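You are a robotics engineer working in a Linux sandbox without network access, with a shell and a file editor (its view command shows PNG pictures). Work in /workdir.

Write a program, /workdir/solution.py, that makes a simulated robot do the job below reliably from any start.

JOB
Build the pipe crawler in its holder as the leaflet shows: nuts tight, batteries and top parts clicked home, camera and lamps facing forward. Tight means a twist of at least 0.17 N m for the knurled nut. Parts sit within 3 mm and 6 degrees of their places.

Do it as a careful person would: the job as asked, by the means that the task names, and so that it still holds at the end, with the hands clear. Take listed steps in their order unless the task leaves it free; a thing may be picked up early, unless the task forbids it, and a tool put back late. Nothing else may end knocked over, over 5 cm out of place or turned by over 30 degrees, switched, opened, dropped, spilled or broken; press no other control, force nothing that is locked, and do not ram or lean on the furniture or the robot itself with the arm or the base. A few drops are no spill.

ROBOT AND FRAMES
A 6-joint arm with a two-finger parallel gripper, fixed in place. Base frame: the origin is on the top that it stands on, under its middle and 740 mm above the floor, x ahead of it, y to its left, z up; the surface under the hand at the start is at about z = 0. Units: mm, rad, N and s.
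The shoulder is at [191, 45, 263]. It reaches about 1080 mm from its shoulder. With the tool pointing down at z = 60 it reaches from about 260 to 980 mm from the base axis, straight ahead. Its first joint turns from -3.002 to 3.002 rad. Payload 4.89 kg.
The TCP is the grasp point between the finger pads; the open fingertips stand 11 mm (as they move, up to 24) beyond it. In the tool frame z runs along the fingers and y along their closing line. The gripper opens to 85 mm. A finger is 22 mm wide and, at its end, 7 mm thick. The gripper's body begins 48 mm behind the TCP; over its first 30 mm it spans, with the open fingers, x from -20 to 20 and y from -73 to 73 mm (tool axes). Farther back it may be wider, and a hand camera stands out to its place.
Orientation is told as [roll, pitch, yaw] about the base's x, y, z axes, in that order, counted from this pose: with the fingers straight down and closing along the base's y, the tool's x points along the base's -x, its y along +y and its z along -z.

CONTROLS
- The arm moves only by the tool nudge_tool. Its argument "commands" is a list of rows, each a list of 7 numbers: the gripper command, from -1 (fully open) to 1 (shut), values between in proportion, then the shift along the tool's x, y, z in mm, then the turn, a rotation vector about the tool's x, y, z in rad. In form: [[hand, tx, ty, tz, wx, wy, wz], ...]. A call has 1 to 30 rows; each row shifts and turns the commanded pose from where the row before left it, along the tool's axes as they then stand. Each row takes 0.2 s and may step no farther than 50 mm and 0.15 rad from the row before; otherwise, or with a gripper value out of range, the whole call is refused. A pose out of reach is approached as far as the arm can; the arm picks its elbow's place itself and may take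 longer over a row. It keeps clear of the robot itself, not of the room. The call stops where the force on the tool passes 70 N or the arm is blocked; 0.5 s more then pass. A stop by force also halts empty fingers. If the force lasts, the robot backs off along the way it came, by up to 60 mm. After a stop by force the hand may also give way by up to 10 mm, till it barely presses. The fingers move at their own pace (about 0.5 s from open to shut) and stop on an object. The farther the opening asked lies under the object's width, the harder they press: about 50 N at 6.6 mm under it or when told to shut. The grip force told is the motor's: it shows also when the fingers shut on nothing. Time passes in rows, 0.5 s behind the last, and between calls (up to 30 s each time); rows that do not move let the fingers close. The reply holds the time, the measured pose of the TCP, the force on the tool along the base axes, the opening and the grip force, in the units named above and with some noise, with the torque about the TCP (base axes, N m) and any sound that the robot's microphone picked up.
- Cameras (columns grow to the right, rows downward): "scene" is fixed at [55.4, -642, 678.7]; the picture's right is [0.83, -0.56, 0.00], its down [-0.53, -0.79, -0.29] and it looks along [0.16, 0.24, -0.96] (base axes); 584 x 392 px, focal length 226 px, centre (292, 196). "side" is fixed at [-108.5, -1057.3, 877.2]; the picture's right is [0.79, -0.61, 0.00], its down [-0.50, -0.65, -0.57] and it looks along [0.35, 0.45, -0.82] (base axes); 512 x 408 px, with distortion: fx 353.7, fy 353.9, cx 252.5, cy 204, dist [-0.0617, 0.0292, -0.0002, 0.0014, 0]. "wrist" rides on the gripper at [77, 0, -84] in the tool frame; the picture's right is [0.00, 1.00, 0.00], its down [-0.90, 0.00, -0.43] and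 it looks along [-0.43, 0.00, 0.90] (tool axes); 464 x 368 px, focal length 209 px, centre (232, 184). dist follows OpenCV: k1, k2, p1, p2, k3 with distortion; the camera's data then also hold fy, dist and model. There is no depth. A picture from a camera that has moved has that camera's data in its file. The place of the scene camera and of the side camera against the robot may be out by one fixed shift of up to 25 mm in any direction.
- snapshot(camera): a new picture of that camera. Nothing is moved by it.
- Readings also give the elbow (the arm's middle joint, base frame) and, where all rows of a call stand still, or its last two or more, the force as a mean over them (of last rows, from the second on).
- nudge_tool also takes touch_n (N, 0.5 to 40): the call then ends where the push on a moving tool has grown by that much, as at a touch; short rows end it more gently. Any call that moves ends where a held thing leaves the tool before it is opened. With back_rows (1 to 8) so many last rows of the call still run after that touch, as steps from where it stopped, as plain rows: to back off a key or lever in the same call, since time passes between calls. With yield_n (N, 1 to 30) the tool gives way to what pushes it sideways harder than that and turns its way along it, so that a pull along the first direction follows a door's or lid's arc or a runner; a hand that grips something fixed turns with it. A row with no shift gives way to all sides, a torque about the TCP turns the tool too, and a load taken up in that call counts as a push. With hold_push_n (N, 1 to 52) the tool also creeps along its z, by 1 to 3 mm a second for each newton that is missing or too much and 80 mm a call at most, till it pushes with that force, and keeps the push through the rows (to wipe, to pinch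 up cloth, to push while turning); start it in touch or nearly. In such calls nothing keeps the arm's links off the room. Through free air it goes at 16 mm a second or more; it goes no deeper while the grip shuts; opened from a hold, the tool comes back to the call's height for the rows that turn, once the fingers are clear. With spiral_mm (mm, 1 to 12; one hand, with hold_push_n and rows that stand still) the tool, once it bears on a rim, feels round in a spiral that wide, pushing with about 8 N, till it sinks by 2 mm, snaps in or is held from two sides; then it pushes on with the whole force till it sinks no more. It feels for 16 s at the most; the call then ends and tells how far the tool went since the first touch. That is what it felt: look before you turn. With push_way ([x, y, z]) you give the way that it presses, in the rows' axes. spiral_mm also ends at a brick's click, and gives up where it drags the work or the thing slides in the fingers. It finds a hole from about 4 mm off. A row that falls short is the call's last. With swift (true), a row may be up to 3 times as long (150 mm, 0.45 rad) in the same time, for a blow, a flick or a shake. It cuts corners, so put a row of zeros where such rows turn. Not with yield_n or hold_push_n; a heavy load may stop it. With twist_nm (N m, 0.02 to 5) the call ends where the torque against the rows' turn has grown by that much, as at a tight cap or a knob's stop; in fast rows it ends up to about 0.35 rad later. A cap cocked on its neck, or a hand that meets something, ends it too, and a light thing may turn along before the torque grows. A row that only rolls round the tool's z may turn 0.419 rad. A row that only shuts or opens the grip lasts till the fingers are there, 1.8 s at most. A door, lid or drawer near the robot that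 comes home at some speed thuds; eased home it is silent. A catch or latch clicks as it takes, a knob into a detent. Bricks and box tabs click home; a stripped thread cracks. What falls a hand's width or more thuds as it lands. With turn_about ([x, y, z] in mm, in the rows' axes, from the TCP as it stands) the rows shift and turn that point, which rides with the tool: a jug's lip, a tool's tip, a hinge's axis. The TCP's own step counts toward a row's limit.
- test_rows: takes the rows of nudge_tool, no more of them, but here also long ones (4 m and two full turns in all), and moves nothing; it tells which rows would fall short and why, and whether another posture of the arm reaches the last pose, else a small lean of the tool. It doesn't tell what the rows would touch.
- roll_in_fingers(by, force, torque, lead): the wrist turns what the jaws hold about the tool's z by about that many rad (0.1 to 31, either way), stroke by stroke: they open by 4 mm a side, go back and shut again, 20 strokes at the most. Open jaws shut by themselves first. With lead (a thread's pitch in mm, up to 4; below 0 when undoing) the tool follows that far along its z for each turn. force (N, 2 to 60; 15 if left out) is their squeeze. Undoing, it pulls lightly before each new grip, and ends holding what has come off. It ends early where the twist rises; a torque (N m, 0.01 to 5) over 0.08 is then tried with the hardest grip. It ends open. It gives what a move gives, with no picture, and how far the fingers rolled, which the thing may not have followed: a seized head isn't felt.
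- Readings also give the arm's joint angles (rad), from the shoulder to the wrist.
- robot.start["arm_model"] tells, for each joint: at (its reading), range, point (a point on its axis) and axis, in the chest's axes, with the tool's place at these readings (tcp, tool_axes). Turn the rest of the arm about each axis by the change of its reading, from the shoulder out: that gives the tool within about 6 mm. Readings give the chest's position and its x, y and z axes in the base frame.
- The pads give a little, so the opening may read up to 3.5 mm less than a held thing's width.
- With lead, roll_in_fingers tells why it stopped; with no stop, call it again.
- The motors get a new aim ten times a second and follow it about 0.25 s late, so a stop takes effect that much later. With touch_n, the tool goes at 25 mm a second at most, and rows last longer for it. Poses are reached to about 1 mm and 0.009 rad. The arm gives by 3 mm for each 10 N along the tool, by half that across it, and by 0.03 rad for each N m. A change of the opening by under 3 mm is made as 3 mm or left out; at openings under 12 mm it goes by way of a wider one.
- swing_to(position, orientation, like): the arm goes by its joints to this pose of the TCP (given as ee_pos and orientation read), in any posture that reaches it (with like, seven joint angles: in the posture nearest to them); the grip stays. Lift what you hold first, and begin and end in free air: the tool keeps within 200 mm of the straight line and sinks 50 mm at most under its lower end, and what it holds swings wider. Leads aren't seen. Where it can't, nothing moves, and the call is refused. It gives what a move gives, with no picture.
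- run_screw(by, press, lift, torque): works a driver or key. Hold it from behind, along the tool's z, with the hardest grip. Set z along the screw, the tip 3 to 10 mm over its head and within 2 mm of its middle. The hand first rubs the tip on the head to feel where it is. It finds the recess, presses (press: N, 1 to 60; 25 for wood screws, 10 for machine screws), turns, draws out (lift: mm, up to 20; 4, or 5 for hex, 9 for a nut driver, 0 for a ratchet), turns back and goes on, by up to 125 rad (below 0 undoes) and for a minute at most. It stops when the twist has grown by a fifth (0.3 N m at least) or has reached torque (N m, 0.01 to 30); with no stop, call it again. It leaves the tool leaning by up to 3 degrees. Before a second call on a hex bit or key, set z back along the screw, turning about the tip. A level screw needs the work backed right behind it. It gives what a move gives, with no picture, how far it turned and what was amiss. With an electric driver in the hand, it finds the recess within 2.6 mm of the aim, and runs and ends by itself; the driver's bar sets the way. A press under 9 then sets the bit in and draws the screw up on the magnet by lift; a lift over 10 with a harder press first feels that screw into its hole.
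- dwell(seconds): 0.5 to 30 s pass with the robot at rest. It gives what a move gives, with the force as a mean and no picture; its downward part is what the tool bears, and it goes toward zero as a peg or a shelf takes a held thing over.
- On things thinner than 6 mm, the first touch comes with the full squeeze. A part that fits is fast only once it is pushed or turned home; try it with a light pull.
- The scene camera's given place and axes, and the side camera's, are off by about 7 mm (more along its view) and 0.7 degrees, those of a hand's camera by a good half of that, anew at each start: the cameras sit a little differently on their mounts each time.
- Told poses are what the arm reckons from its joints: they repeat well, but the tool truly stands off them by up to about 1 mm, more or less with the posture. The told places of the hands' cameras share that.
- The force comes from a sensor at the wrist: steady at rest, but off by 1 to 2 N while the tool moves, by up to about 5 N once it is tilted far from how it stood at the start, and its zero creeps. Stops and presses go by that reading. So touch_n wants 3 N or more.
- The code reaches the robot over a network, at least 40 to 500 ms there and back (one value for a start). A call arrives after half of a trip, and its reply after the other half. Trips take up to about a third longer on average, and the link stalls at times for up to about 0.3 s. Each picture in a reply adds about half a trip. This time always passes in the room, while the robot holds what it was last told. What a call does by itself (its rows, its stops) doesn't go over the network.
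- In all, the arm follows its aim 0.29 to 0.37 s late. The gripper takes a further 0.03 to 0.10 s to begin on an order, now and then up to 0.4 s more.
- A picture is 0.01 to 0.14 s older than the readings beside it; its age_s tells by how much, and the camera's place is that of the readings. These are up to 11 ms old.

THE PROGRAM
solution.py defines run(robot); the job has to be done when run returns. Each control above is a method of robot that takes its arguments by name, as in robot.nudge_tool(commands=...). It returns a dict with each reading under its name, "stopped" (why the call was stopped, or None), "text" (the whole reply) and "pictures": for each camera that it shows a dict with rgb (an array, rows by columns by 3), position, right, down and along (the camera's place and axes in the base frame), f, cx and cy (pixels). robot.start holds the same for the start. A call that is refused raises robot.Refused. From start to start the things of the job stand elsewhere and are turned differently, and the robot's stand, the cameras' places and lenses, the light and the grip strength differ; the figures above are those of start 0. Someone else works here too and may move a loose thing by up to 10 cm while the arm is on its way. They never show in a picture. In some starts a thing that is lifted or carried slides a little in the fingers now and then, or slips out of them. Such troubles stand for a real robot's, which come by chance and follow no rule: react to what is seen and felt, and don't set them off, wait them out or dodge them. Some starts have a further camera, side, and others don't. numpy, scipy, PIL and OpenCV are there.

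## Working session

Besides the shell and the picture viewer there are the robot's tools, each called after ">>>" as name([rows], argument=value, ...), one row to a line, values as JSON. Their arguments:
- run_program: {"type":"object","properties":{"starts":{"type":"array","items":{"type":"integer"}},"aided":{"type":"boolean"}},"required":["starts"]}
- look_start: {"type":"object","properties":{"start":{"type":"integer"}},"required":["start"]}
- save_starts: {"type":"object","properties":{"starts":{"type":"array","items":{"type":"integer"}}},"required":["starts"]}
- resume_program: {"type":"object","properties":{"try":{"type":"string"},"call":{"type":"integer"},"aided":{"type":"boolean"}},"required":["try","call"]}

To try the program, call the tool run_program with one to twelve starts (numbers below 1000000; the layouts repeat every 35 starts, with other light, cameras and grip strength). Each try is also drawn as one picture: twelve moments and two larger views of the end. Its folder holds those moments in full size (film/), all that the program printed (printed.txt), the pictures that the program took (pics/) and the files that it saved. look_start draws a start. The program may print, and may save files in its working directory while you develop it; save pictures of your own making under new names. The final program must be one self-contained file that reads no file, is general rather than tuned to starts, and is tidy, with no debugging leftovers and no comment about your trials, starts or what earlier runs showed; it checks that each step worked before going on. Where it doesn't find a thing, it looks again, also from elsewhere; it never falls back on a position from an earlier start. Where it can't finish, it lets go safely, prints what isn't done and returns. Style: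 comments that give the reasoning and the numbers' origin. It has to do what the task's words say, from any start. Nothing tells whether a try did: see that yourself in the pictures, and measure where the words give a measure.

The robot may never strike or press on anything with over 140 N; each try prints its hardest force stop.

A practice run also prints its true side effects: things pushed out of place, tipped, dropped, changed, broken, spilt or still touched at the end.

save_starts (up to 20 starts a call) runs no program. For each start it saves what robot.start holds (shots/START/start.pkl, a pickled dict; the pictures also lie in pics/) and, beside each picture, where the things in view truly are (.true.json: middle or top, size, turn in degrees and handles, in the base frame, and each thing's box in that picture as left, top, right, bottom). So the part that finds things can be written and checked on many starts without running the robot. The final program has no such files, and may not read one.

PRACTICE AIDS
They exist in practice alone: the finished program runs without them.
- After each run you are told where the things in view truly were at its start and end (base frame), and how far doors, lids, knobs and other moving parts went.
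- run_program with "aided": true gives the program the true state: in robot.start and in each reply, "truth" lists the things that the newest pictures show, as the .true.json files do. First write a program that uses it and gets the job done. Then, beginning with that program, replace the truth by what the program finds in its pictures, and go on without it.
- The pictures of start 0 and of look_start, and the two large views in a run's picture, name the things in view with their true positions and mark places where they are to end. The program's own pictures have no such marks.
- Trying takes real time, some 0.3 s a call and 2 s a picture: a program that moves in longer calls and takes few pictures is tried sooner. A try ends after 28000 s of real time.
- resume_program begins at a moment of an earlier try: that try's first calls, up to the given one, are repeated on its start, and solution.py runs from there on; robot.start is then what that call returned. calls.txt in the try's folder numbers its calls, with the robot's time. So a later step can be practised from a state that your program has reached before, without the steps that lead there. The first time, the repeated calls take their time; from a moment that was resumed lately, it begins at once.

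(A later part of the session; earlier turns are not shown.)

>>> resume_program(try="026_start342", call=162, aided=true)

```text
start 342: the program ran to its end; ended at 449 s after 3 calls; force stops 0; side effects: none; picture: runs/027_start342/film.png
truly, at the start (base frame, mm): wheel axle middle [484.0, -34.0, 33.0], turned -125.0 degrees; wheel axle middle [632.0, -65.0, 33.0], turned -109.0 degrees; gear motor middle [489.0, 113.0, 19.0], turned -50.0 degrees; crawler cover middle [926.0, -321.0, 18.0], turned -37.0 degrees; battery pack middle [711.0, -132.0, 12.0], turned -61.0 degrees; knurled nut middle [853.0, -545.0, 8.0], turned -49.0 degrees; battery pack middle [802.0, -177.0, 12.0], turned -73.0 degrees; knurled nut middle [962.0, -459.0, 8.0], turned -129.0 degrees; camera mast middle [763.0, -536.0, 12.0], turned -174.0 degrees; camera head middle [517.0, -350.0, 16.0], turned 44.0 degrees; head lamp middle [613.0, -484.0, 10.0], turned -25.0 degrees; head lamp middle [877.0, -445.0, 10.0], turned 168.0 degrees; stub antenna middle [705.0, -409.0, 8.0], turned 147.0 degrees; crawler hull middle [629.0, -247.0, 52.0], turned -45.0 degrees
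truly, at the end (base frame, mm): wheel axle middle [686.0, -303.0, 38.0], turned 135.0 degrees; wheel axle middle [575.0, -192.0, 38.0], turned -45.0 degrees; gear motor middle [630.0, -247.0, 46.0], turned -45.0 degrees; crawler cover middle [926.0, -321.0, 18.0], turned -37.0 degrees; battery pack middle [604.0, -222.0, 46.0], turned -45.0 degrees; knurled nut middle [853.0, -545.0, 8.0], turned -49.0 degrees; battery pack middle [656.0, -274.0, 46.0], turned -45.0 degrees; knurled nut middle [962.0, -459.0, 8.0], turned -129.0 degrees; camera mast middle [763.0, -536.0, 12.0], turned -174.0 degrees; camera head middle [517.0, -350.0, 16.0], turned 44.0 degrees; head lamp middle [613.0, -484.0, 10.0], turned -25.0 degrees; head lamp middle [877.0, -445.0, 10.0], turned 168.0 degrees; stub antenna middle [705.0, -409.0, 8.0], turned 147.0 degrees; crawler hull middle [630.0, -247.0, 52.0], turned -45.0 degrees; crawler leaflet middle [767.0, 65.0, 133.0], turned -43.0 degrees
t: 443.4 | ee_pos: [657.0, -274.5, 70.7] | orientation: [0.014, 0.012, -0.791] | contact_force: [-7.3, 8.0, 50.2] | mean force: [-7.92, 7.33, 38.63] | moment: [0.22, 0.47, 0.07] | finger_gap: 35.9 | finger_force: 56.7 | heard: snap
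aim [ 658.1 -275.6   55.7]
t: 444.8 | ee_pos: [656.8, -274.3, 70.7] | orientation: [0.014, 0.009, -0.792] | contact_force: [4.0, -1.1, 14.3] | moment: [0.06, 0.06, -0.02] | finger_gap: 35.9 | finger_force: 56.3
t: 446.8 | ee_pos: [656.7, -274.3, 70.7] | orientation: [0.014, 0.009, -0.792] | contact_force: [-0.6, 0.0, -0.5] | mean force: [-0.6, -0.04, -0.38] | moment: [0.02, -0.08, 0.0] | finger_gap: 44.7 | finger_force: 0.0
the arm did not get there ()
t: 448.9 | ee_pos: [653.9, -273.4, 148.1] | orientation: [0.014, 0.009, -0.792] | contact_force: [-0.4, -0.1, -0.9] | moment: [0.04, -0.06, -0.02] | finger_gap: 44.7 | finger_force: 0.0
```

```bash
cd /workdir; ls; wc -l dev/src/*; ls dev
```

```text
dev
pics
runs
shots
solution.py
start0
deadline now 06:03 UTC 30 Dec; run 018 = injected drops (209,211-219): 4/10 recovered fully
dev/tumble.py = drop parts on the table & recover (run 019; t*_kind.pkl datasets)
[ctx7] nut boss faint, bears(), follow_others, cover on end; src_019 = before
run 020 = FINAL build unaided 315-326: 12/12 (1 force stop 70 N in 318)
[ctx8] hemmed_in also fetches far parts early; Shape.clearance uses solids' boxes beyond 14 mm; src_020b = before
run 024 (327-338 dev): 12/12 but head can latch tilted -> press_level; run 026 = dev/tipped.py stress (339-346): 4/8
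   95 dev/src/00_head.py
  150 dev/src/10_shapes.py
  132 dev/src/15_parts.py
  124 dev/src/30_arm.py
  143 dev/src/35_fit.py
  247 dev/src/40_find.py
  329 dev/src/50_plan.py
  114 dev/src/55_hand.py
  225 dev/src/58_look.py
  308 dev/src/60_job.py
 1867 total
build.sh
drop.py
ed.py
faronly.py
lib0.py
load.py
m2.py
m3.py
measure.py
mont.py
probe_head.py
py
retight.py
show.py
solution_020.py
spy.py
src
src_011
src_016
src_019
src_020b
src_ctx4_before
src_ctx5_before
stub.py
surveyonly.py
t1.py
t10.py
t2.py
t3.py
t4.py
t5.py
t6.py
t7.py
t8.py
t9.py
tcal.py
tcoverflip.py
tdbg.py
tdbg2.py
tfalse.py
tfar.py
tfit.py
tflip.py
tfollow.py
tfollow2.py
theld.py
theld2.py
thull.py
tipped.py
tlabel.py
tloc.py
tlow.py
tmast.py
tmast2.py
tmast3.py
tmast4.py
tmast5.py
tnut2.py
tnutset.py
tparts.py
tplan.py
tplot.py
tr.py
treach.py
truthpose.py
tseat.py
tslide.py
tstudy.py
tsurvey.py
tumble.py
```

```bash
cd /workdir/dev; cat src/00_head.py src/15_parts.py
```

```text
"""Builds the pipe crawler in its holder, in the order of the leaflet.

Every thing is known by a small solid model. Fitting that model to the hand camera's pictures
gives its pose; the same models serve as obstacles for planning. A part that lies on its side,
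or out of comfortable reach, is first stood on a free spot. It is then taken from straight above,
felt into its place and checked there: by the snap of its catch, by its torque, or by sight.

Units are mm, rad and N. A pose is a 4 x 4 matrix, in the base frame unless said otherwise.
"""
import collections
import contextlib
import copy
import functools
import itertools

import cv2
import numpy as np
from scipy.spatial import ConvexHull
from scipy.spatial.distance import cdist
from scipy.spatial.transform import Rotation

DEG = np.pi / 180
X, Y, Z = np.eye(3)


class Setback(Exception):
    """A step did not work; looking again and planning anew may still get it done."""


class Impasse(Exception):
    """The job can't be finished."""


# ---------------------------------------------------------------------------------------- poses

def shift(x=0.0, y=0.0, z=0.0):
    pose = np.eye(4)
    pose[:3, 3] = x, y, z
    return pose


def turn(vector):
    pose = np.eye(4)
    pose[:3, :3] = cv2.Rodrigues(np.asarray(vector, float))[0]
    return pose


def frame(y_axis, z_axis, origin):
    """The pose with this z axis, and a y axis as near to the given one as can be."""
    z_axis = unit(z_axis)
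    y_axis = unit(y_axis - z_axis * (y_axis @ z_axis))
    pose = shift(*origin)
    pose[:3, :3] = np.c_[np.cross(y_axis, z_axis), y_axis, z_axis]
    return pose


def inverse(pose):
    return np.linalg.inv(pose)


def apply(pose, points):
    return points @ pose[:3, :3].T + pose[:3, 3]


def unit(vectors):
    return vectors / (np.linalg.norm(vectors, axis=-1, keepdims=True) + 1e-12)


def turn_vector(pose):
    return Rotation.from_matrix(pose[:3, :3]).as_rotvec()


def angle_between(a, b):
    return np.arccos(np.clip(((a[:3, :3] * b[:3, :3]).sum() - 1) / 2, -1, 1))


def distance(a, b):
    return np.linalg.norm(a[:3, 3] - b[:3, 3])


def blend(a, b, share):
    """The pose that lies this share of the straight way from a to b."""
    pose = a @ turn(share * turn_vector(inverse(a) @ b))
    pose[:3, 3] += share * (b[:3, 3] - a[:3, 3])
    return pose


def wrap(angle):
    return (angle + np.pi) % (2 * np.pi) - np.pi


def ramp(value, zero, one):
    return np.clip((value - zero) / (one - zero), 0, 1)


# ---------------------------------------------------------------------------------------- parts

class Thing:
    def __init__(self, shape, pose=None):
        self.shape, self.pose = shape, pose

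    @property
    def middle(self):
        return apply(self.pose, self.shape.middle)

    def clearance(self, points):
        return self.shape.clearance(apply(inverse(self.pose), points))

    def overlaps(self, other):
        """Whether the other thing reaches halfway into the bulk of this one."""
        return other.clearance(apply(self.pose, self.shape.core)).min() < 0

    def hit(self, eye, rays):
        return self.shape.hit(apply(inverse(self.pose), eye), rays @ self.pose[:3, :3])


class Kind:
    """A kind of part.

    folds: in how many turns about its z axis it looks and works the same.
    ups:   its directions that can point up when it rests on the table, the usual one first.
    grips: (closing line, middle, width) for each pair of faces by which it can be moved about.
    hold:  (closing line, fingertips' place, width) for fitting it from above.
    entry: how far above its seat it starts to engage.
    joint: what keeps it there: "weight", "click" or "thread".
    rolls: whether it is round about its y axis.
    """

    def __init__(self, name, shape, folds, ups, grips, hold, entry, joint, rolls=False):
        self.name, self.shape, self.entry, self.joint = name, shape, entry, joint
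        self.twins = [turn(2 * np.pi * k / folds * Z) for k in range(folds)]
        self.alike = [twin @ turn(k * 15 * DEG * Y) for twin in self.twins for k in range(24 if rolls else 1)]
        self.ups = unit(np.array(ups, float))
        self.grips, self.hold = grips, hold

    def yaws(self, up):
        """Turns about the vertical that a search has to try; they shift its far ends by 7 mm at most."""
        span = 2 * np.pi / (len(self.twins) if abs(up[2]) > 0.99 else 1)
        return np.linspace(0, span, int(np.ceil(span / min(20 * DEG, 14 / self.shape.radius))), endpoint=False)

    def plainest(self, pose):
        """Of the poses that look the same, the one that is nearest to a way of resting."""
        return max((pose @ same for same in self.alike), key=lambda same: (self.ups @ same[2, :3]).max() + same[2, 2] / 99)

    def askew(self, pose, other):
        """The angle between two poses of the part, leaving out turns that make no difference."""
        return min(angle_between(pose @ same, other) for same in self.alike)

    def lodged(self, pose, seat):
        """Whether the part has entered this seat, so that a push or a turn may get it home."""
        x, y, z = pose[:3, 3] - seat[:3, 3]
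        return np.hypot(x, y) < 8 and z < self.entry - 1 and self.askew(pose, seat) < 16 * DEG

    def settled(self, pose):
        """The direction that comes out on top if the part is put down as it is."""
        return self.ups[np.argmax(self.ups @ pose[2, :3])]

    def attitudes(self):
        """Turns some 25 degrees apart that cover all the ways in which the part can look."""
        chosen, alike = np.eye(4)[None], np.array(self.alike)
        for vector in Rotation.random(4000, random_state=0).as_rotvec():
            traces = np.einsum("aij,bij->ab", chosen[:, :3, :3], (turn(vector) @ alike)[:, :3, :3])
            if traces.max() < 1 + 2 * np.cos(25 * DEG):
                chosen = np.vstack([chosen, [turn(vector)]])
        return chosen

    def resting(self, up):
        """Its pose on the table with this direction up and its middle over the origin."""
        pose = inverse(frame(X if abs(up[1]) > 0.7 else Y, up, np.zeros(3)))
        x, y, _ = apply(pose, self.shape.middle)
        return shift(-x, -y, -(self.shape.points @ up).min()) @ pose


class Part(Thing):
    """A loose part; its pose is None while its whereabouts are unknown."""

    def __init__(self, kind, pose=None):
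        super().__init__(kind.shape, pose)
        self.kind = kind
        self.last_place = None

    def lose(self, place):
        """Forgets the pose, but not where to look first."""
        self.pose, self.last_place = None, place


AXLES = Kind("wheel axle", AXLE, 2, [Z, Y],
             [(Y, (0, 40, 19), 16), (Y, (0, -40, 19), 16), (X, (0, 0, 0), 17.6), (X, (0, 40, 0), 66)],
             (Y, (0, 40, 9), 16), 16, "weight", rolls=True)
MOTORS = Kind("gear motor", MOTOR, 2, [Z, X, Y],
              [(X, (0, 0, 22), 34), (Y, (0, 0, 15), 35.8)], (X, (0, 0, 19), 34), 17, "weight")
BATTERIES = Kind("battery pack", BATTERY, 2, [X, Z, Y, -Z],
                 [(Y, (0, 0, 22), 35.8), (X, (0, 0, 22), 24), (Z, (0, 0, 18.6), 36.6)],
                 (Y, (0, 0, 20), 35.8), 17, "click")
COVERS = Kind("cover", COVER, 1, [Z, -Z, Y, -Y, X, -X],
              [*[(Y, (x, 0, 17), 58) for x in (0, -40, 40, -75, 75)], (X, (0, 0, 31), 13.6)],
              (Y, (0, 0, 8), 58), 38, "weight")
NUTS = Kind("knurled nut", NUT, 12, [Z, -Z, X],
            [(turn(k * 30 * DEG * Z)[:3, 1], (0, 0, 10), 25.4) for k in range(6)],
            (Y, (0, 0, 4), 25.4), STUD_TOP - COVER_TOP, "thread")
MASTS = Kind("camera mast", MAST, 4, [(-1, 0, -0.197), Z],
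             [*[(c, (0, 0, z), w) for z, w in ((9, 27.6), (32, 17.2)) for c in (Y, X)], (Z, (0, 0, 23.6), 47.3)],
             (Y, (0, 0, 15), 17.2), PEG, "click")
HEADS = Kind("camera head", HEAD, 1, [Y, -Y, Z, -Z, X],
             [(X, (2.4, 0, 25), 44.8), (Y, (-2, 0, 25), 32), (Z, (0, 0, 20), 40)],
             (Y, (0, 0, 13), 32), 7.5, "click")
LAMPS = Kind("head lamp", LAMP, 1, [Y, -Y, Z, -Z, X, -X],
             [(X, (2, 0, 18.5), 24), (Y, (0, 0, 16), 20), (Z, (0, 0, 13.8), 27.7)],
             (X, (2, 0, 13), 24), PEG, "click")
ANTENNAS = Kind("antenna", ANTENNA, 4, [(-1, 0, -0.135), Z],
                [(c, (0, 0, z), w) for z, w in ((7, 21.8), (36, 11.2)) for c in (Y, X)],
                (Y, (0, 0, 3), 21.8), PEG, "click")

# The leaflet's steps, each with the part's seat in the hull's frame.
STEPS = [*[(AXLES, shift(s * AXLE_X, 0, AXLE_Z)) for s in BOTH],
         (MOTORS, shift(0, 0, POCKET_FLOOR)),
         *[(BATTERIES, shift(s * BATTERY_X, 0, POCKET_FLOOR)) for s in BOTH],
         (COVERS, shift(0, 0, HULL_TOP)),
         *[(NUTS, shift(s * STUD_X, 0, COVER_TOP)) for s in BOTH],
         (MASTS, shift(0, 0, COVER_TOP)),
         (HEADS, shift(0, 0, MAST_TOP)),
         (ANTENNAS, shift(ANTENNA_X, 0, COVER_TOP)),
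         *[(LAMPS, shift(LAMP_X, s * LAMP_Y, COVER_TOP)) for s in BOTH]]
FINISHED = functools.reduce(lambda shape, step: shape.joined(step[0].shape, step[1]), STEPS, HULL_IN_HOLDER)
```

```bash
cd /workdir/dev; cat src/60_job.py
```

```text
# -------------------------------------------------------------------------------------- the job

NUT_TORQUE = 0.25       # N m: half as much again as the 0.17 asked for, against the sensor's error
NUT_LEAD = 1.0          # mm a turn, as on an M6 stud
CLICK_FORCE = 50        # the stiffest push fit takes 45 N
LEVEL_FORCE = 35        # at the fingertips' edge that is 0.4 N m against a catch's friction
SLIDE = 8               # mm that a part may slide down in the fingers before a look is sure to show it
SPIRALS = (3, 6)        # mm: the first covers the errors of sight and arm, the second a shifted grip
IN_HOLDER = np.array([1, 1, 0.3, 0.002, 0.002, 0.01])       # the play of hull and cover
IN_SEAT = np.array([2, 2, 3, 0.05, 0.05, 0.1])


class Builder(Lookout):
    def __init__(self, robot):
        super().__init__(robot)
        self.fitted = []            # the steps that are done

    def pieces(self):
        return [Thing(kind.shape, self.crawler.pose @ seat) for kind, seat in self.fitted]

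    # ---------------------------------------------------------------------- taking and leaving

    def approach(self, part, next_move):
        """Goes to the stand-off for the part's next move, till a look from there bears it out."""
        least = LIKELY
        for _ in range(8):
            if part.pose is None:
                self.find(part)
                least = FAINT
            move = next_move()
            if move is None:
                return None
            start, goal = [pose @ move.grasp.tool for pose in (move.source, move.target)]
            try:
                self.plan.route(self.arm.solve(corridor(start)[0]), self.arm.solve(corridor(goal)[0]),
                                move.grasp.width, load_balls(part.shape, move.grasp), part)
                self.travel(corridor(start)[0])
            except Setback:
                self.plan.barred.append(start)
                continue
            planned = part.pose
            if move.lodged:
                return move
            if not self.locate(part, least):
                part.lose(part.middle)
                continue
            source = part.pose @ inverse(planned) @ move.source
            if (distance(source, move.source) < 15 and angle_between(source, move.source) < 0.3
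                    and self.plan.passable(part, source, move.grasp, 1.5, -np.inf)):
                return move._replace(source=source)
        raise Setback("no look bears out where it is")

    def take(self, move):
        hand, (top, low, end) = self.hand, corridor(move.source @ move.grasp.tool)
        hand.opening = move.grasp.opening
        self.plan.barred.append(end)        # till it has worked out
        blocked = hand.feel(top, low, end) and distance(hand.pose, end) > 3
        # The pads give by up to 3.5 mm; any other gap means other faces or a corner between them.
        if blocked or not hand.clasp() or not -3.5 < hand.gap - move.grasp.width < 4 + move.grasp.play:
            hand.grip(move.grasp.opening)
            raise Setback("something is in the way" if blocked else "the fingers missed it")
        self.plan.barred.pop()
        if not move.lodged:
            hand.withdraw()

    def carry(self, part, move):
        """Takes the part to the stand-off over its target; gives the move as a look from there corrects it.

        The part may have slid down in the fingers on the way, and the crawler in its holder.
        """
        self.travel(corridor(move.target @ move.grasp.tool)[0], part, move.grasp)
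        views, held = [self.look()], self.hand.pose @ inverse(move.grasp.tool)
        search = Search(views, self.plan.things(part), on_bench=False)
        scores = [search.likeness(Thing(part.shape, shift(z=-slid) @ held), views, count=900)[0] for slid in range(20)]
        if max(scores) > max(LIKELY, max(scores[:SLIDE // 2]) + SCATTER):
            held = shift(z=-np.argmax(scores)) @ held
            move = move._replace(grasp=move.grasp._replace(tool=inverse(held) @ self.hand.pose))
        if move.seat is None:
            return move
        in_crawler = inverse(self.crawler.pose) @ move.target
        self.measure_crawler(views, [Thing(part.shape, held)])
        return move._replace(target=self.crawler.pose @ in_crawler)

    def let_go(self, opening):
        self.hand.grip(opening)
        self.hand.withdraw()

    def set_down(self, part, move):
        hand, end = self.hand, move.target @ move.grasp.tool
        self.plan.barred.append(end)        # till it has worked out
        if hand.feel(corridor(end)[1], shift(z=SLIDE + 2) @ end):
            raise Setback("the spot is not free")
        hand.touch(shift(z=-SLIDE - 2) @ end)
        self.plan.barred.pop()
        self.let_go(min(move.grasp.opening, hand.gap + 16))
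        part.pose = move.target

    def rake(self, part, move):
        hand, (top, low, start) = self.hand, corridor(move.source @ move.grasp.tool)
        hand.grip(move.grasp.opening)
        self.plan.barred.append(start)      # no second go, should the part be left behind
        if hand.feel(top, low, start) or hand.feel(move.target @ move.grasp.tool):
            raise Setback("something is in the way")
        hand.withdraw()
        part.lose(hand.pose[:3, 3])         # it may have turned, or slid off to one side

    def recover(self, part, move):
        """Ends with the hand empty and clear, and the part's pose in doubt."""
        hand = self.hand
        for _ in range(3):
            with contextlib.suppress(Setback):
                holding = hand.opening == 0 and hand.clasp()
                part.lose(hand.pose[:3, 3])
                hand.withdraw()
                if not holding:
                    return
                for landing in itertools.islice(self.plan.landings(part, move.source, move.grasp, move.target[2, :3]), 1):
                    self.set_down(part, self.carry(part, landing))
                    part.lose(part.middle)
                    return
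        self.put_away()

    def put_away(self):
        """Lowers whatever is in the fingers till it bears, lets go and draws back."""
        hand = self.hand
        with contextlib.suppress(Setback):
            if hand.opening == 0 and hand.clasp():
                hand.feel(shift(z=-hand.pose[2, 3]) @ hand.pose)
        with contextlib.suppress(Setback):
            self.let_go(hand.gap + 12)

    # --------------------------------------------------------------------------------- fitting

    def measure_crawler(self, views, others=()):
        """Takes its pose from the cover once that is on, else from the hull: each has 1 mm of play."""
        pieces = self.pieces()
        base = next((piece for piece in pieces if piece.shape is COVER), Thing(HULL, self.crawler.pose))
        expected, others = base.pose, [*others, *[piece for piece in pieces if piece is not base]]
        if fit(base, views, IN_HOLDER, others, reaches=(3, 2, 1.5)) > 0.5 and distance(base.pose, expected) < 3:
            self.crawler.pose = base.pose @ inverse(expected) @ self.crawler.pose

    def lower_in(self, end):
        """Tells whether the hand got all the way down. A push gets past a chamfer, a spiral past a rim."""
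        hand = self.hand
        if hand.above(end) > 1:
            hand.press(10, 1 + hand.above(end) / 16)        # it creeps at 16 mm a second
        for spiral in SPIRALS:
            if hand.above(end) > SLIDE / 2:
                hand.press(12, spiral_mm=spiral)
        if hand.above(end) > SLIDE:
            raise Setback("it does not go in")
        return hand.above(end) < 1.5

    def click_in(self, end, entry, snaps):
        """Tells whether the catch was heard. The part is not let go of before it is engaged."""
        hand = self.hand
        for spiral in SPIRALS:
            if hand.snaps == snaps:
                hand.press(CLICK_FORCE, spiral_mm=spiral)
        if hand.snaps == snaps:
            if hand.above(end) > entry - 2:
                raise Setback("it does not go in")
            hand.press(CLICK_FORCE + 2, 2)
        return hand.snaps > snaps

    def press_level(self, part):
        """Presses on the part's top with the shut fingertips: a catch may take at a slant, and keep it."""
        hand = self.hand
        top = part.pose @ shift(z=part.shape.high[2] + fingertip(0))
        over = frame(hand.pose[:3, 1], -Z, top[:3, 3] + 15 * Z)
        hand.grip(0)
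        hand.go(over, step=25)
        if hand.touch(shift(z=-20) @ over):
            hand.press(LEVEL_FORCE, 2)
        hand.withdraw()
        hand.grip(85)

    def screw_on(self, end, entry, again):
        """Tells whether the nut came tight. One that has been tried before is first backed off."""
        hand = self.hand
        if again:
            hand.roll(by=-4 * np.pi, force=40, lead=-NUT_LEAD)
            came_off = "come off" in hand.stopped
            if not hand.clasp() or came_off:
                raise Setback("its thread has not taken")
        # A nut drops 5 mm over the stud before its thread takes; till then it would fall off.
        on_stud = max(entry, hand.above(end)) - 3
        for spiral in SPIRALS:
            hand.press(8, spiral_mm=spiral)
            if hand.above(end) < on_stud:
                break
        else:
            raise Setback("it does not go on the stud")
        for _ in range(4):      # a call makes some three turns, and the stud has room for ten
            hand.roll(by=31, force=15, torque=NUT_TORQUE, lead=NUT_LEAD)
            if hand.stopped:
                break
        return "torque" in hand.stopped

    def in_seat(self, kind, pose, views, others):
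        """Whether the views show the part within the job's 3 mm and 6 degrees, and 1 mm for the camera."""
        piece = Thing(kind.shape, pose)
        return (fit(piece, views, IN_SEAT, others) > 0.45
                and distance(piece.pose, pose) < 4 and kind.askew(piece.pose, pose) < 6 * DEG)

    def fit_in(self, part, move):
        hand, kind, snaps = self.hand, part.kind, self.hand.snaps
        end = move.target @ move.grasp.tool
        if not move.lodged and hand.feel(shift(z=kind.entry + SLIDE + 2) @ end):
            raise Setback("something is in the way over its seat")
        hand.touch(shift(z=-SLIDE / 2) @ end)
        if kind.joint == "weight":
            home = self.lower_in(end)
        elif kind.joint == "click":
            # One that takes the full force in silence at the second go, too, may have been home already.
            home = self.click_in(end, kind.entry, snaps) or (move.lodged and hand.holds_fast())
        else:
            home = self.screw_on(end, kind.entry, move.lodged)
        self.let_go(move.grasp.width + 8)
        part.pose = move.target
        if home and kind is HEADS:      # it alone has no broad base under it
            self.press_level(part)
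        # A catch proves the place; so does a second go, at which the part can't have slid in the grip.
        proven = home and (kind.joint == "click" or move.lodged)
        if not (proven or self.in_seat(kind, part.pose, self.look_round(part.middle, 100, 2), self.plan.things(part))):
            raise Setback("it is not in its seat")
        if home or kind.joint == "weight":
            self.plan.loose.remove(part)
            self.fitted.append((kind, move.seat))
            self.crawler.shape = self.crawler.shape.joined(kind.shape, move.seat)

    # ------------------------------------------------------------------------------- the steps

    def attempt(self, part, next_move):
        """Makes the part's next move, or recovers from trying to. Tells whether there was one."""
        move = None
        try:
            move = self.approach(part, next_move)
            if move is None:
                return False
            if move.raked:
                self.rake(part, move)
            else:
                self.take(move)
                move = move if move.lodged else self.carry(part, move)
                (self.set_down if move.seat is None else self.fit_in)(part, move)
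        except Setback as setback:
            print(f"{part.kind.name}: {setback}")
            if move is not None:
                self.recover(part, move)
        return True

    def move_aside(self, part):
        return self.attempt(part, lambda: self.plan.move_aside(part))

    def make_room(self, axle):
        """The wheels reach out past the hull, so what lies there has to go before an axle comes."""
        for part in self.plan.loose * 3:
            if part is not axle and part.pose is not None and self.plan.hemmed_in(part):
                self.move_aside(part)

    def install(self, kind, seat):
        def trouble(part):
            if part.pose is None:
                return 1e4
            return 1e3 * turns_needed(kind.settled(part.pose)) + distance(part.pose, self.crawler.pose @ seat)

        parts = collections.deque(sorted((part for part in self.plan.loose if part.kind is kind), key=trouble))
        for _ in range(14):
            part = parts[0]
            if kind is AXLES:
                self.make_room(part)
            if not self.attempt(part, lambda: self.plan.next_move(part, seat)):
                # No way to take it: a neighbour goes, else it is looked at anew; and what failed
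                # before gets another chance.
                if not any(self.move_aside(other) for other in self.plan.neighbours(part)):
                    part.lose(part.middle)
                self.plan.barred.clear()
                parts.rotate()
            if part not in self.plan.loose:
                return
        raise Impasse(f"giving up on the {kind.name}")

    def inspect(self):
        """A last look at the finished crawler. Motor and batteries are covered, and the head vouches for the mast."""
        views = self.look_round(self.work + COVER_TOP * Z, 150, 3)
        self.measure_crawler(views)
        hull, pieces = Thing(HULL_IN_HOLDER, self.crawler.pose), self.pieces()
        for (kind, _), piece in zip(self.fitted, pieces):
            others = [hull, *[other for other in pieces if other is not piece]]
            if kind not in (MOTORS, BATTERIES, MASTS) and not self.in_seat(kind, piece.pose, views, others):
                print(f"the {kind.name} may have shifted in its seat")

    def build(self):
        self.survey()
        while len(self.fitted) < len(STEPS):
            self.install(*STEPS[len(self.fitted)])
        self.inspect()


def run(robot):
    builder = Builder(robot)
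    try:
        builder.build()
        print("the crawler is built")
    except Exception as reason:     # whatever ends the job, the hand has to let go safely
        builder.put_away()
        print(f"{reason}; not fitted:", ", ".join(kind.name for kind, _ in STEPS[len(builder.fitted):]))
```

```bash
cd /workdir/dev; cat src/50_plan.py
```

```text
# ------------------------------------------------------------------------------------- planning

# The tool's pose in the part's frame; the gap on the part and before; how much wider a skew may leave it.
Grasp = collections.namedtuple("Grasp", "tool width opening play", defaults=(0,))
# The part's poses before and after; its seat in the hull's frame, if it goes there; whether it is
# lodged there already and only has to go deeper; and whether it is raked along instead of lifted.
Move = collections.namedtuple("Move", "source grasp target seat lodged raked", defaults=(None, False, False))
NO_LOAD = np.zeros((0, 4))
STAND_OFF = 85      # from here the camera has the part in full view, and the hand is above the others
TIP_ROOM = 2.5      # between fingertip and table: twice what the arm's reckoning may be out
UPRIGHT_REACH = 900     # from the first joint's axis; farther out the hand has to lean
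RAKE_STROKE = 130   # from the arm's farthest reach to where the hand can point straight down
OVERHANG = 230      # how far hand and wrist may stray from the work, into a room that is unknown


def corridor(pose):
    """The way in to a tool pose, from the stand-off; the last 15 mm go straight down."""
    return [shift(*STAND_OFF * unit(Z - pose[:3, 2])) @ pose, shift(z=15) @ pose, pose]


def load_balls(shape, grasp):
    return move_balls(inverse(grasp.tool), as_balls(lattice(box(*zip(shape.low, shape.high)), 14)))


def pad_contact(shape, tool, width):
    """The area in mm2 on which each pad bears; 0 if a wider bit of the shape is within 1 mm of them."""
    def inside(half_gap, spare):
        across, along = np.meshgrid(np.linspace(-10 - spare, 10 + spare, 11), np.linspace(-37, spare - 1, 19))
        return [(shape.clearance(apply(tool, np.c_[across.ravel(), np.full(across.size, side * half_gap),
                                                   along.ravel() + fingertip(width)])) < 0).sum() for side in BOTH]

    return 0 if any(inside(width / 2 + 1.5, 2)) else 4 * min(inside(width / 2 - 0.9, 0))


def stands(pose):
    """Whether a part is upright within 14 degrees, which flat pads can still square up."""
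    return pose[2, 2] > np.cos(14 * DEG)


def turns_needed(up):
    """How many quarter turns stand a part upright."""
    return int(round(1 - up[2]))


def strain(joints):
    """0 in a comfortable posture; more near the stand's pole, stretched, folded or twisted."""
    pan, _, elbow, _, bend, roll = joints
    return (3 * ramp(-pan, 1.5, 2) + 2 * ramp(elbow, 0.5, 0) + 3 * ramp(elbow, 2.35, 2.75)
            + ramp(abs(bend - np.pi / 2), 0.6, 1.3) + ramp(abs(roll), 1.5, 3) / 2)


def beyond(corners, points):
    """How far each point lies outside the polygon round these corners, seen from above."""
    sides = ConvexHull(np.array(corners)[:, :2], qhull_options="QJ").equations
    return (points[:, :2] @ sides[:, :2].T + sides[:, 2]).max(1)


def clearance(balls, things):
    """The least distance between the balls and the things, up to 40 mm."""
    least = 40.0
    for thing in things:
        away = np.linalg.norm(balls[:, :3] - thing.middle, axis=1) - balls[:, 3]
        near = balls[away < thing.shape.radius + least]
        if len(near):
            least = min(least, (thing.clearance(near[:, :3]) - near[:, 3]).min())
    return least


class Planner:
    """Finds grasps, free spots and routes among the things on the table."""

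    def __init__(self, arm, tool):
        self.arm = arm
        self.fixed = [Thing(STAND, np.eye(4))]
        self.crawler = Thing(HULL_IN_HOLDER)
        self.loose = []
        self.on_table = []          # points where the table is known to be
        self.visited = [arm.origin, tool[:3, 3], tool[:3, 3] + 20 * X, tool[:3, 3] + 20 * Y]
        self.clutter = LEAFLET.high[2]      # how high the things may be that haven't been seen
        self.barred = []            # tool poses that did not work out
        self.daring = False         # whether tight and skewed grasps count too

    def things(self, without=None):
        return [thing for thing in [*self.fixed, self.crawler, *self.loose]
                if thing is not without and thing.pose is not None]

    def room(self, joints, gap, load=NO_LOAD, without=None):
        """How near the robot and its load come to a thing, its bulk to the table or to itself."""
        pose = self.arm.pose(joints)
        long_links, wrist = self.arm.balls(joints)
        body = move_balls(pose, BODY_BALLS)
        front = np.vstack([body, wrist])
        bulk = np.vstack([front, long_links[6:]])
        balls = np.vstack([bulk, move_balls(pose, np.vstack([finger_balls(round(gap)), load]))])
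        return min(clearance(balls, self.things(without)), (bulk[:, 2] - bulk[:, 3]).min(),
                   (cdist(body[:, :3], long_links[:, :3]) - body[:, 3:] - long_links[:, 3]).min(),
                   OVERHANG - (beyond(self.on_table + self.visited, front) + front[:, 3]).max())

    def effort(self, pose):
        """The greatest strain on the way in to a tool pose; infinite where it can't be done."""
        joints = [self.arm.solve(step) for step in corridor(pose)[::2]]
        if any(q is None for q in joints) or any(
                distance(pose, other) < 15 and angle_between(pose, other) < 0.2 for other in self.barred):
            return np.inf
        return max(strain(q) for q in joints)

    def passable(self, part, pose, grasp, margin, load_margin):
        """Whether the hand gets to the part in this pose, and away with it, with room to spare."""
        top, low, end = corridor(pose @ grasp.tool)
        load = load_balls(part.shape, grasp)
        hand = np.vstack([finger_balls(round(grasp.opening)), BODY_BALLS])
        for tool in (end, low, blend(low, top, 0.33), blend(low, top, 0.67), top):
            joints = self.arm.solve(tool)
            if (joints is None or self.room(joints, 85 if tool is top else grasp.opening, without=part) < margin
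                    or clearance(move_balls(tool, hand), [Thing(part.shape, pose)]) < 0.8
                    or clearance(move_balls(tool, load), self.things(part)) < load_margin):
                return False
        return True

    def opened(self, part, pose, grasp):
        """The grasp with the widest opening that gets through, or None."""
        # The load is taken as a box, which may well reach into a close neighbour.
        overlap = min(0, clearance(move_balls(pose @ grasp.tool, load_balls(part.shape, grasp)), self.things(part)))
        for spare, margin in [(22, 6), (12, 6)] + [(8, 2)] * self.daring:
            wide = grasp._replace(opening=min(grasp.width + grasp.play + spare, 85))
            if self.passable(part, pose, wide, margin, overlap - 8):
                return wide
        return None

    def seating(self, part, pose, seat):
        """The move that takes an upright part from above and straight to its seat, or None."""
        if not stands(pose):
            return None
        kind, goal, options = part.kind, self.crawler.pose @ seat, []
        closing, tips, width = kind.hold
        for side in BOTH:
            grasp = Grasp(frame(side * closing, -Z, tips + fingertip(width) * Z), width, width + 7)
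            sources, targets = [sorted((self.effort(at @ twin @ grasp.tool), k) for k, twin
                                       in enumerate(kind.twins)) for at in (pose, goal)]
            options += [(first + second, grasp, pose @ kind.twins[i], goal @ kind.twins[j])
                        for first, i in sources for second, j in targets[:2] if first + second < np.inf]
        for _, grasp, source, target in sorted(options, key=lambda option: option[0]):
            if self.room(self.arm.solve(target @ grasp.tool), grasp.opening, without=part) > 0.5:
                if kind.lodged(pose, goal):
                    return Move(shift(z=max(pose[2, 3] - goal[2, 3], 0)) @ target, grasp, target, seat, True)
                wide = self.opened(part, source, grasp)
                if wide:
                    return Move(source, wide, target, seat)
        return None

    def grasps(self, part, pose, new_up=None):
        """Grasps to lift the part by and set it down as it lies, or with new_up on top; best first.

        The tool leans about the line along which the pads close, so the part can be tipped by the
        difference between the lean at which it is taken and that at which it is left.
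        """
        up, options = pose[2, :3], []
        skews = np.arange(-3, 4) * 11 * DEG if self.daring and new_up is None else (0,)
        new_up = part.kind.settled(pose) if new_up is None else new_up
        for rank, (closing, middle, width) in enumerate(part.kind.grips):
            if abs(closing @ up) > (0.8 if self.daring else 0.4) or abs(closing @ new_up) > 0.25:
                continue
            corners = np.vstack([*finger_solids(width), *finger_solids(min(width + 22 + 12 * self.daring, 85))])
            for side, lean, skew in itertools.product(BOTH, np.arange(-70, 71, 7) * DEG, skews):
                line = apply(turn(skew * up), closing)
                top = unit(up - line * (line @ up))
                back = np.cos(lean) * top + np.sin(lean) * np.cross(line, top)
                if min(back @ up, back @ new_up) < np.cos(71 * DEG):
                    continue
                # The pads reach half their width past the middle, unless the table is in the way.
                tool = frame(side * line, -back, middle) @ shift(z=11 - fingertip(width))
                for way in (up, new_up):
                    lowest = (apply(tool, corners) @ way).min() - (part.shape.points @ way).min()
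                    tool = shift(*unit(way - line * (line @ way)) * max(0, TIP_ROOM - lowest)) @ tool
                area = pad_contact(part.shape, tool, width) if skew == 0 else 50
                if area >= 30:
                    cost = self.effort(pose @ tool) + 0.15 * rank + 5 * abs(skew) + 40 / area - back @ (up + new_up)
                    options.append((cost, Grasp(tool, width, 85, 20 * abs(skew))))
        for cost, grasp in sorted(options, key=lambda option: option[0]):
            grasp = cost < np.inf and self.opened(part, pose, grasp)
            if grasp:
                yield grasp

    def spots(self, part, pose):
        """A few roomy places on the table, in easy reach and near the way to the crawler."""
        polar = np.array(list(itertools.product(np.arange(400, 781, 25), np.arange(-1.7, 2.6, 0.04))))
        points = self.arm.origin * (1, 1, 0) + 30 * Z + polar[:, :1] * np.c_[
            np.cos(polar[:, 1]), np.sin(polar[:, 1]), np.zeros(len(polar))]
        points = points[beyond(self.on_table, points) < -10]
        others = [*self.things(part), Thing(FINISHED, self.crawler.pose)]
        free = np.min([thing.clearance(points) for thing in others], axis=0) - part.shape.radius / 3
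        cost = cdist(points, [pose[:3, 3], self.crawler.middle]).sum(1) - 6 * np.minimum(free, 70 + part.shape.radius)
        chosen = []
        for k in np.argsort(cost):
            if len(chosen) < 8 and free[k] > 30 and all(np.linalg.norm(points[k] - p) > 70 for p in chosen):
                chosen.append(points[k])
        return [shift(x, y) for x, y, _ in chosen]

    def landings(self, part, pose, grasp, up):
        """Moves that leave the part, held by this grasp, on a free spot with this side up; best first."""
        targets = [(0.3 * rank, spot @ turn(yaw * DEG * Z) @ part.kind.resting(up))
                   for rank, spot in enumerate(self.spots(part, pose)) for yaw in range(0, 360, 30)]
        costs = [cost + self.effort(target @ grasp.tool) + 0.1 * angle_between(target, pose) for cost, target in targets]
        for k in np.argsort(costs):
            if costs[k] < np.inf and self.passable(part, targets[k][1], grasp, margin=10, load_margin=20):
                yield Move(pose, grasp, targets[k][1])

    def transfers(self, part, pose, new_up=None):
        """Moves that leave the part on a free spot, as it lies or with new_up on top; best first."""
        up = part.kind.settled(pose) if new_up is None else new_up
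        for grasp in itertools.islice(self.grasps(part, pose, new_up), 6):
            yield from itertools.islice(self.landings(part, pose, grasp, up), 6)

    def rakings(self, part):
        """Moves that draw a part along the table, toward the robot first.

        The shut fingertips go down behind it, or only behind its top: the cover's peg is 7 mm high.
        """
        fingers, pose = finger_balls(0), part.pose
        inward, top = unit((self.arm.origin - part.middle) * (1, 1, 0)), apply(pose, part.shape.points)[:, 2].max()
        for yaw, aside, level, lean in itertools.product(sorted(range(-160, 181, 20), key=abs), (0, -0.65, 0.65),
                                                         (TIP_ROOM, top + TIP_ROOM - PEG), (0, 30, 45)):
            way = apply(turn(yaw * DEG * Z), inward)
            across = np.cross(way, Z)
            tool = (shift(*part.middle[:2], level) @ shift(*aside * part.shape.radius * across)
                    @ turn(-lean * DEG * across) @ frame(across, -Z, np.zeros(3)) @ shift(-11, 0, -fingertip(0)))
            if clearance(move_balls(tool, fingers), [part]) > 0 or self.effort(tool) == np.inf:
                continue
            while clearance(move_balls(shift(*2 * way) @ tool, fingers), [part]) < TIP_ROOM - 0.1:
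                tool = shift(*-way) @ tool
            grasp = Grasp(inverse(pose) @ tool, 0, 0)
            lane = [shift(*stroke * way) @ pose for stroke in np.linspace(0, RAKE_STROKE, 5)]
            spare = min(10, clearance(move_balls(tool, load_balls(part.shape, grasp)), self.things(part)) - 1)
            if (self.effort(tool) < np.inf and beyond([self.arm.origin, *self.on_table], lane[-1][None, :3, 3]) < 20
                    and all(self.passable(part, place, grasp, 6, spare) for place in lane)):
                yield Move(pose, grasp, lane[-1], raked=True)

    def first_move(self, part, pose, seat, moves):
        """The first of this many moves that bring the part from this pose to its seat, or None."""
        if moves == 1:
            return self.seating(part, pose, seat)
        needed = turns_needed(part.kind.settled(pose))
        ups = [up for up in part.kind.ups if turns_needed(up) == needed - 1] + [None] * (moves > needed + 1)
        return next((move for up in ups for move in self.transfers(part, pose, up)
                     if self.first_move(part, move.target, seat, moves - 1)), None)

    def next_move(self, part, seat):
        """The part's next move toward its seat: with room to spare, after raking if need be; else daring."""
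        def from_pose(pose):
            least = turns_needed(part.kind.settled(pose)) + 1
            return self.first_move(part, pose, seat, least) or self.first_move(part, pose, seat, least + 1)

        self.daring = False
        move = from_pose(part.pose)
        if move is None and apply(part.pose, part.shape.points)[:, 2].min() < 2:
            move = next((move for move in itertools.islice(self.rakings(part), 8) if from_pose(move.target)), None)
        if move is None:
            self.daring = True
            move = from_pose(part.pose)
        return move

    def move_aside(self, part):
        """A move that takes the part to a free spot, or None."""
        for self.daring in (False, True):
            for move in self.transfers(part, part.pose):
                return move
        return None

    def neighbours(self, part):
        """The loose parts that an open hand at this one may meet, the nearest first."""
        gaps = {other: other.clearance(part.middle[None])[0] - part.shape.radius
                for other in self.loose if other is not part and other.pose is not None}
        return [other for other in sorted(gaps, key=gaps.get) if gaps[other] < 73]

    def hemmed_in(self, part):
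        """Whether the finished crawler would be in the way: of the fingers, or of a wrist that has to lie low."""
        built = Thing(FINISHED, self.crawler.pose)
        near = clearance(as_balls(apply(part.pose, part.shape.points)), [built])
        far_out = self.arm.polar(part.middle)[0] > UPRIGHT_REACH
        if near <= 8 or (near >= 40 and not far_out):
            return near <= 8
        later = copy.copy(self)
        later.daring, later.crawler, later.loose = False, built, [] if far_out else self.loose
        return not any(later.grasps(part, part.pose)) and not (far_out and any(later.rakings(part)))

    def viewpoint(self, point, away, facing=None):
        """A free tool pose that points at a place from so far away, or None.

        The camera is to be on the side that facing names, if any. It leans only to gain reach.
        """
        outward = unit((point - self.arm.origin) * (1, 1, 0))
        options = []
        for lean, yaw in itertools.product((0, -15, 15, 30, 45), range(0, 360, 30)):
            pose = (shift(*point) @ turn(lean * DEG * np.cross(outward, Z)) @ turn(yaw * DEG * Z)
                    @ frame(np.cross(Z, outward), -Z, away * Z))
            joints = self.arm.solve(pose)
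            if joints is not None and pose[2, 3] > self.clutter + 30:
                wish = -outward if facing is None else facing
                options.append((strain(joints) + abs(lean) / 20 - 2 * wish @ pose[:3, 0], pose, joints))
        return next((pose for _, pose, joints in sorted(options, key=lambda option: option[0])
                     if self.room(joints, 85) > 20), None)

    def route(self, start, goal, gap, load=NO_LOAD, without=None):
        """Tool poses from these joint angles to those: straight, else by way of a raised posture.

        Away from its ends a route keeps 25 mm from everything known, if it can, and as much above
        the clutter: that clears any loose part, also one that has been moved unseen.
        """
        hand = np.vstack([finger_balls(round(gap)), load])[:, :3]

        def spare(joints):
            lowest = apply(self.arm.pose(joints), hand)[:, 2].min()
            return min(self.room(joints, gap, load, without), lowest - self.clutter)

        ends = [(self.arm.pose(joints), spare(joints)) for joints in (start, goal)]
        detours = [(0, 600), *itertools.product((0.12, 0.25, 0.45, 0.7, 1), (600, 430, 780))]
        for margin, swing, (share, radius) in itertools.product((25, 10), (0, 1), detours):
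            raised = self.arm.solve(frame(Y, -Z, (self.arm.origin[0] + radius, 0, 400)))
            raised[0] = self.arm.polar(self.on_table[0] if self.on_table else self.visited[1])[1]
            vias = [start, *[q + share * (raised - q) * (swing, 1, 1, 1, 1, 0) for q in (start, goal)], goal]
            # A step of the path shifts the hand by 30 mm or so.
            path = np.vstack([np.linspace(a, b, int(np.abs((b - a) * (30, 25, 18, 12, 12, 5)).max()) + 2)
                              for a, b in zip(vias, vias[1:])])
            if all(spare(q) >= min(margin, *[least - 3 + margin / 125 * distance(self.arm.pose(q), end)
                                             for end, least in ends]) for q in path):
                return [self.arm.pose(q) for q in path]
        raise Setback("no free route")
```

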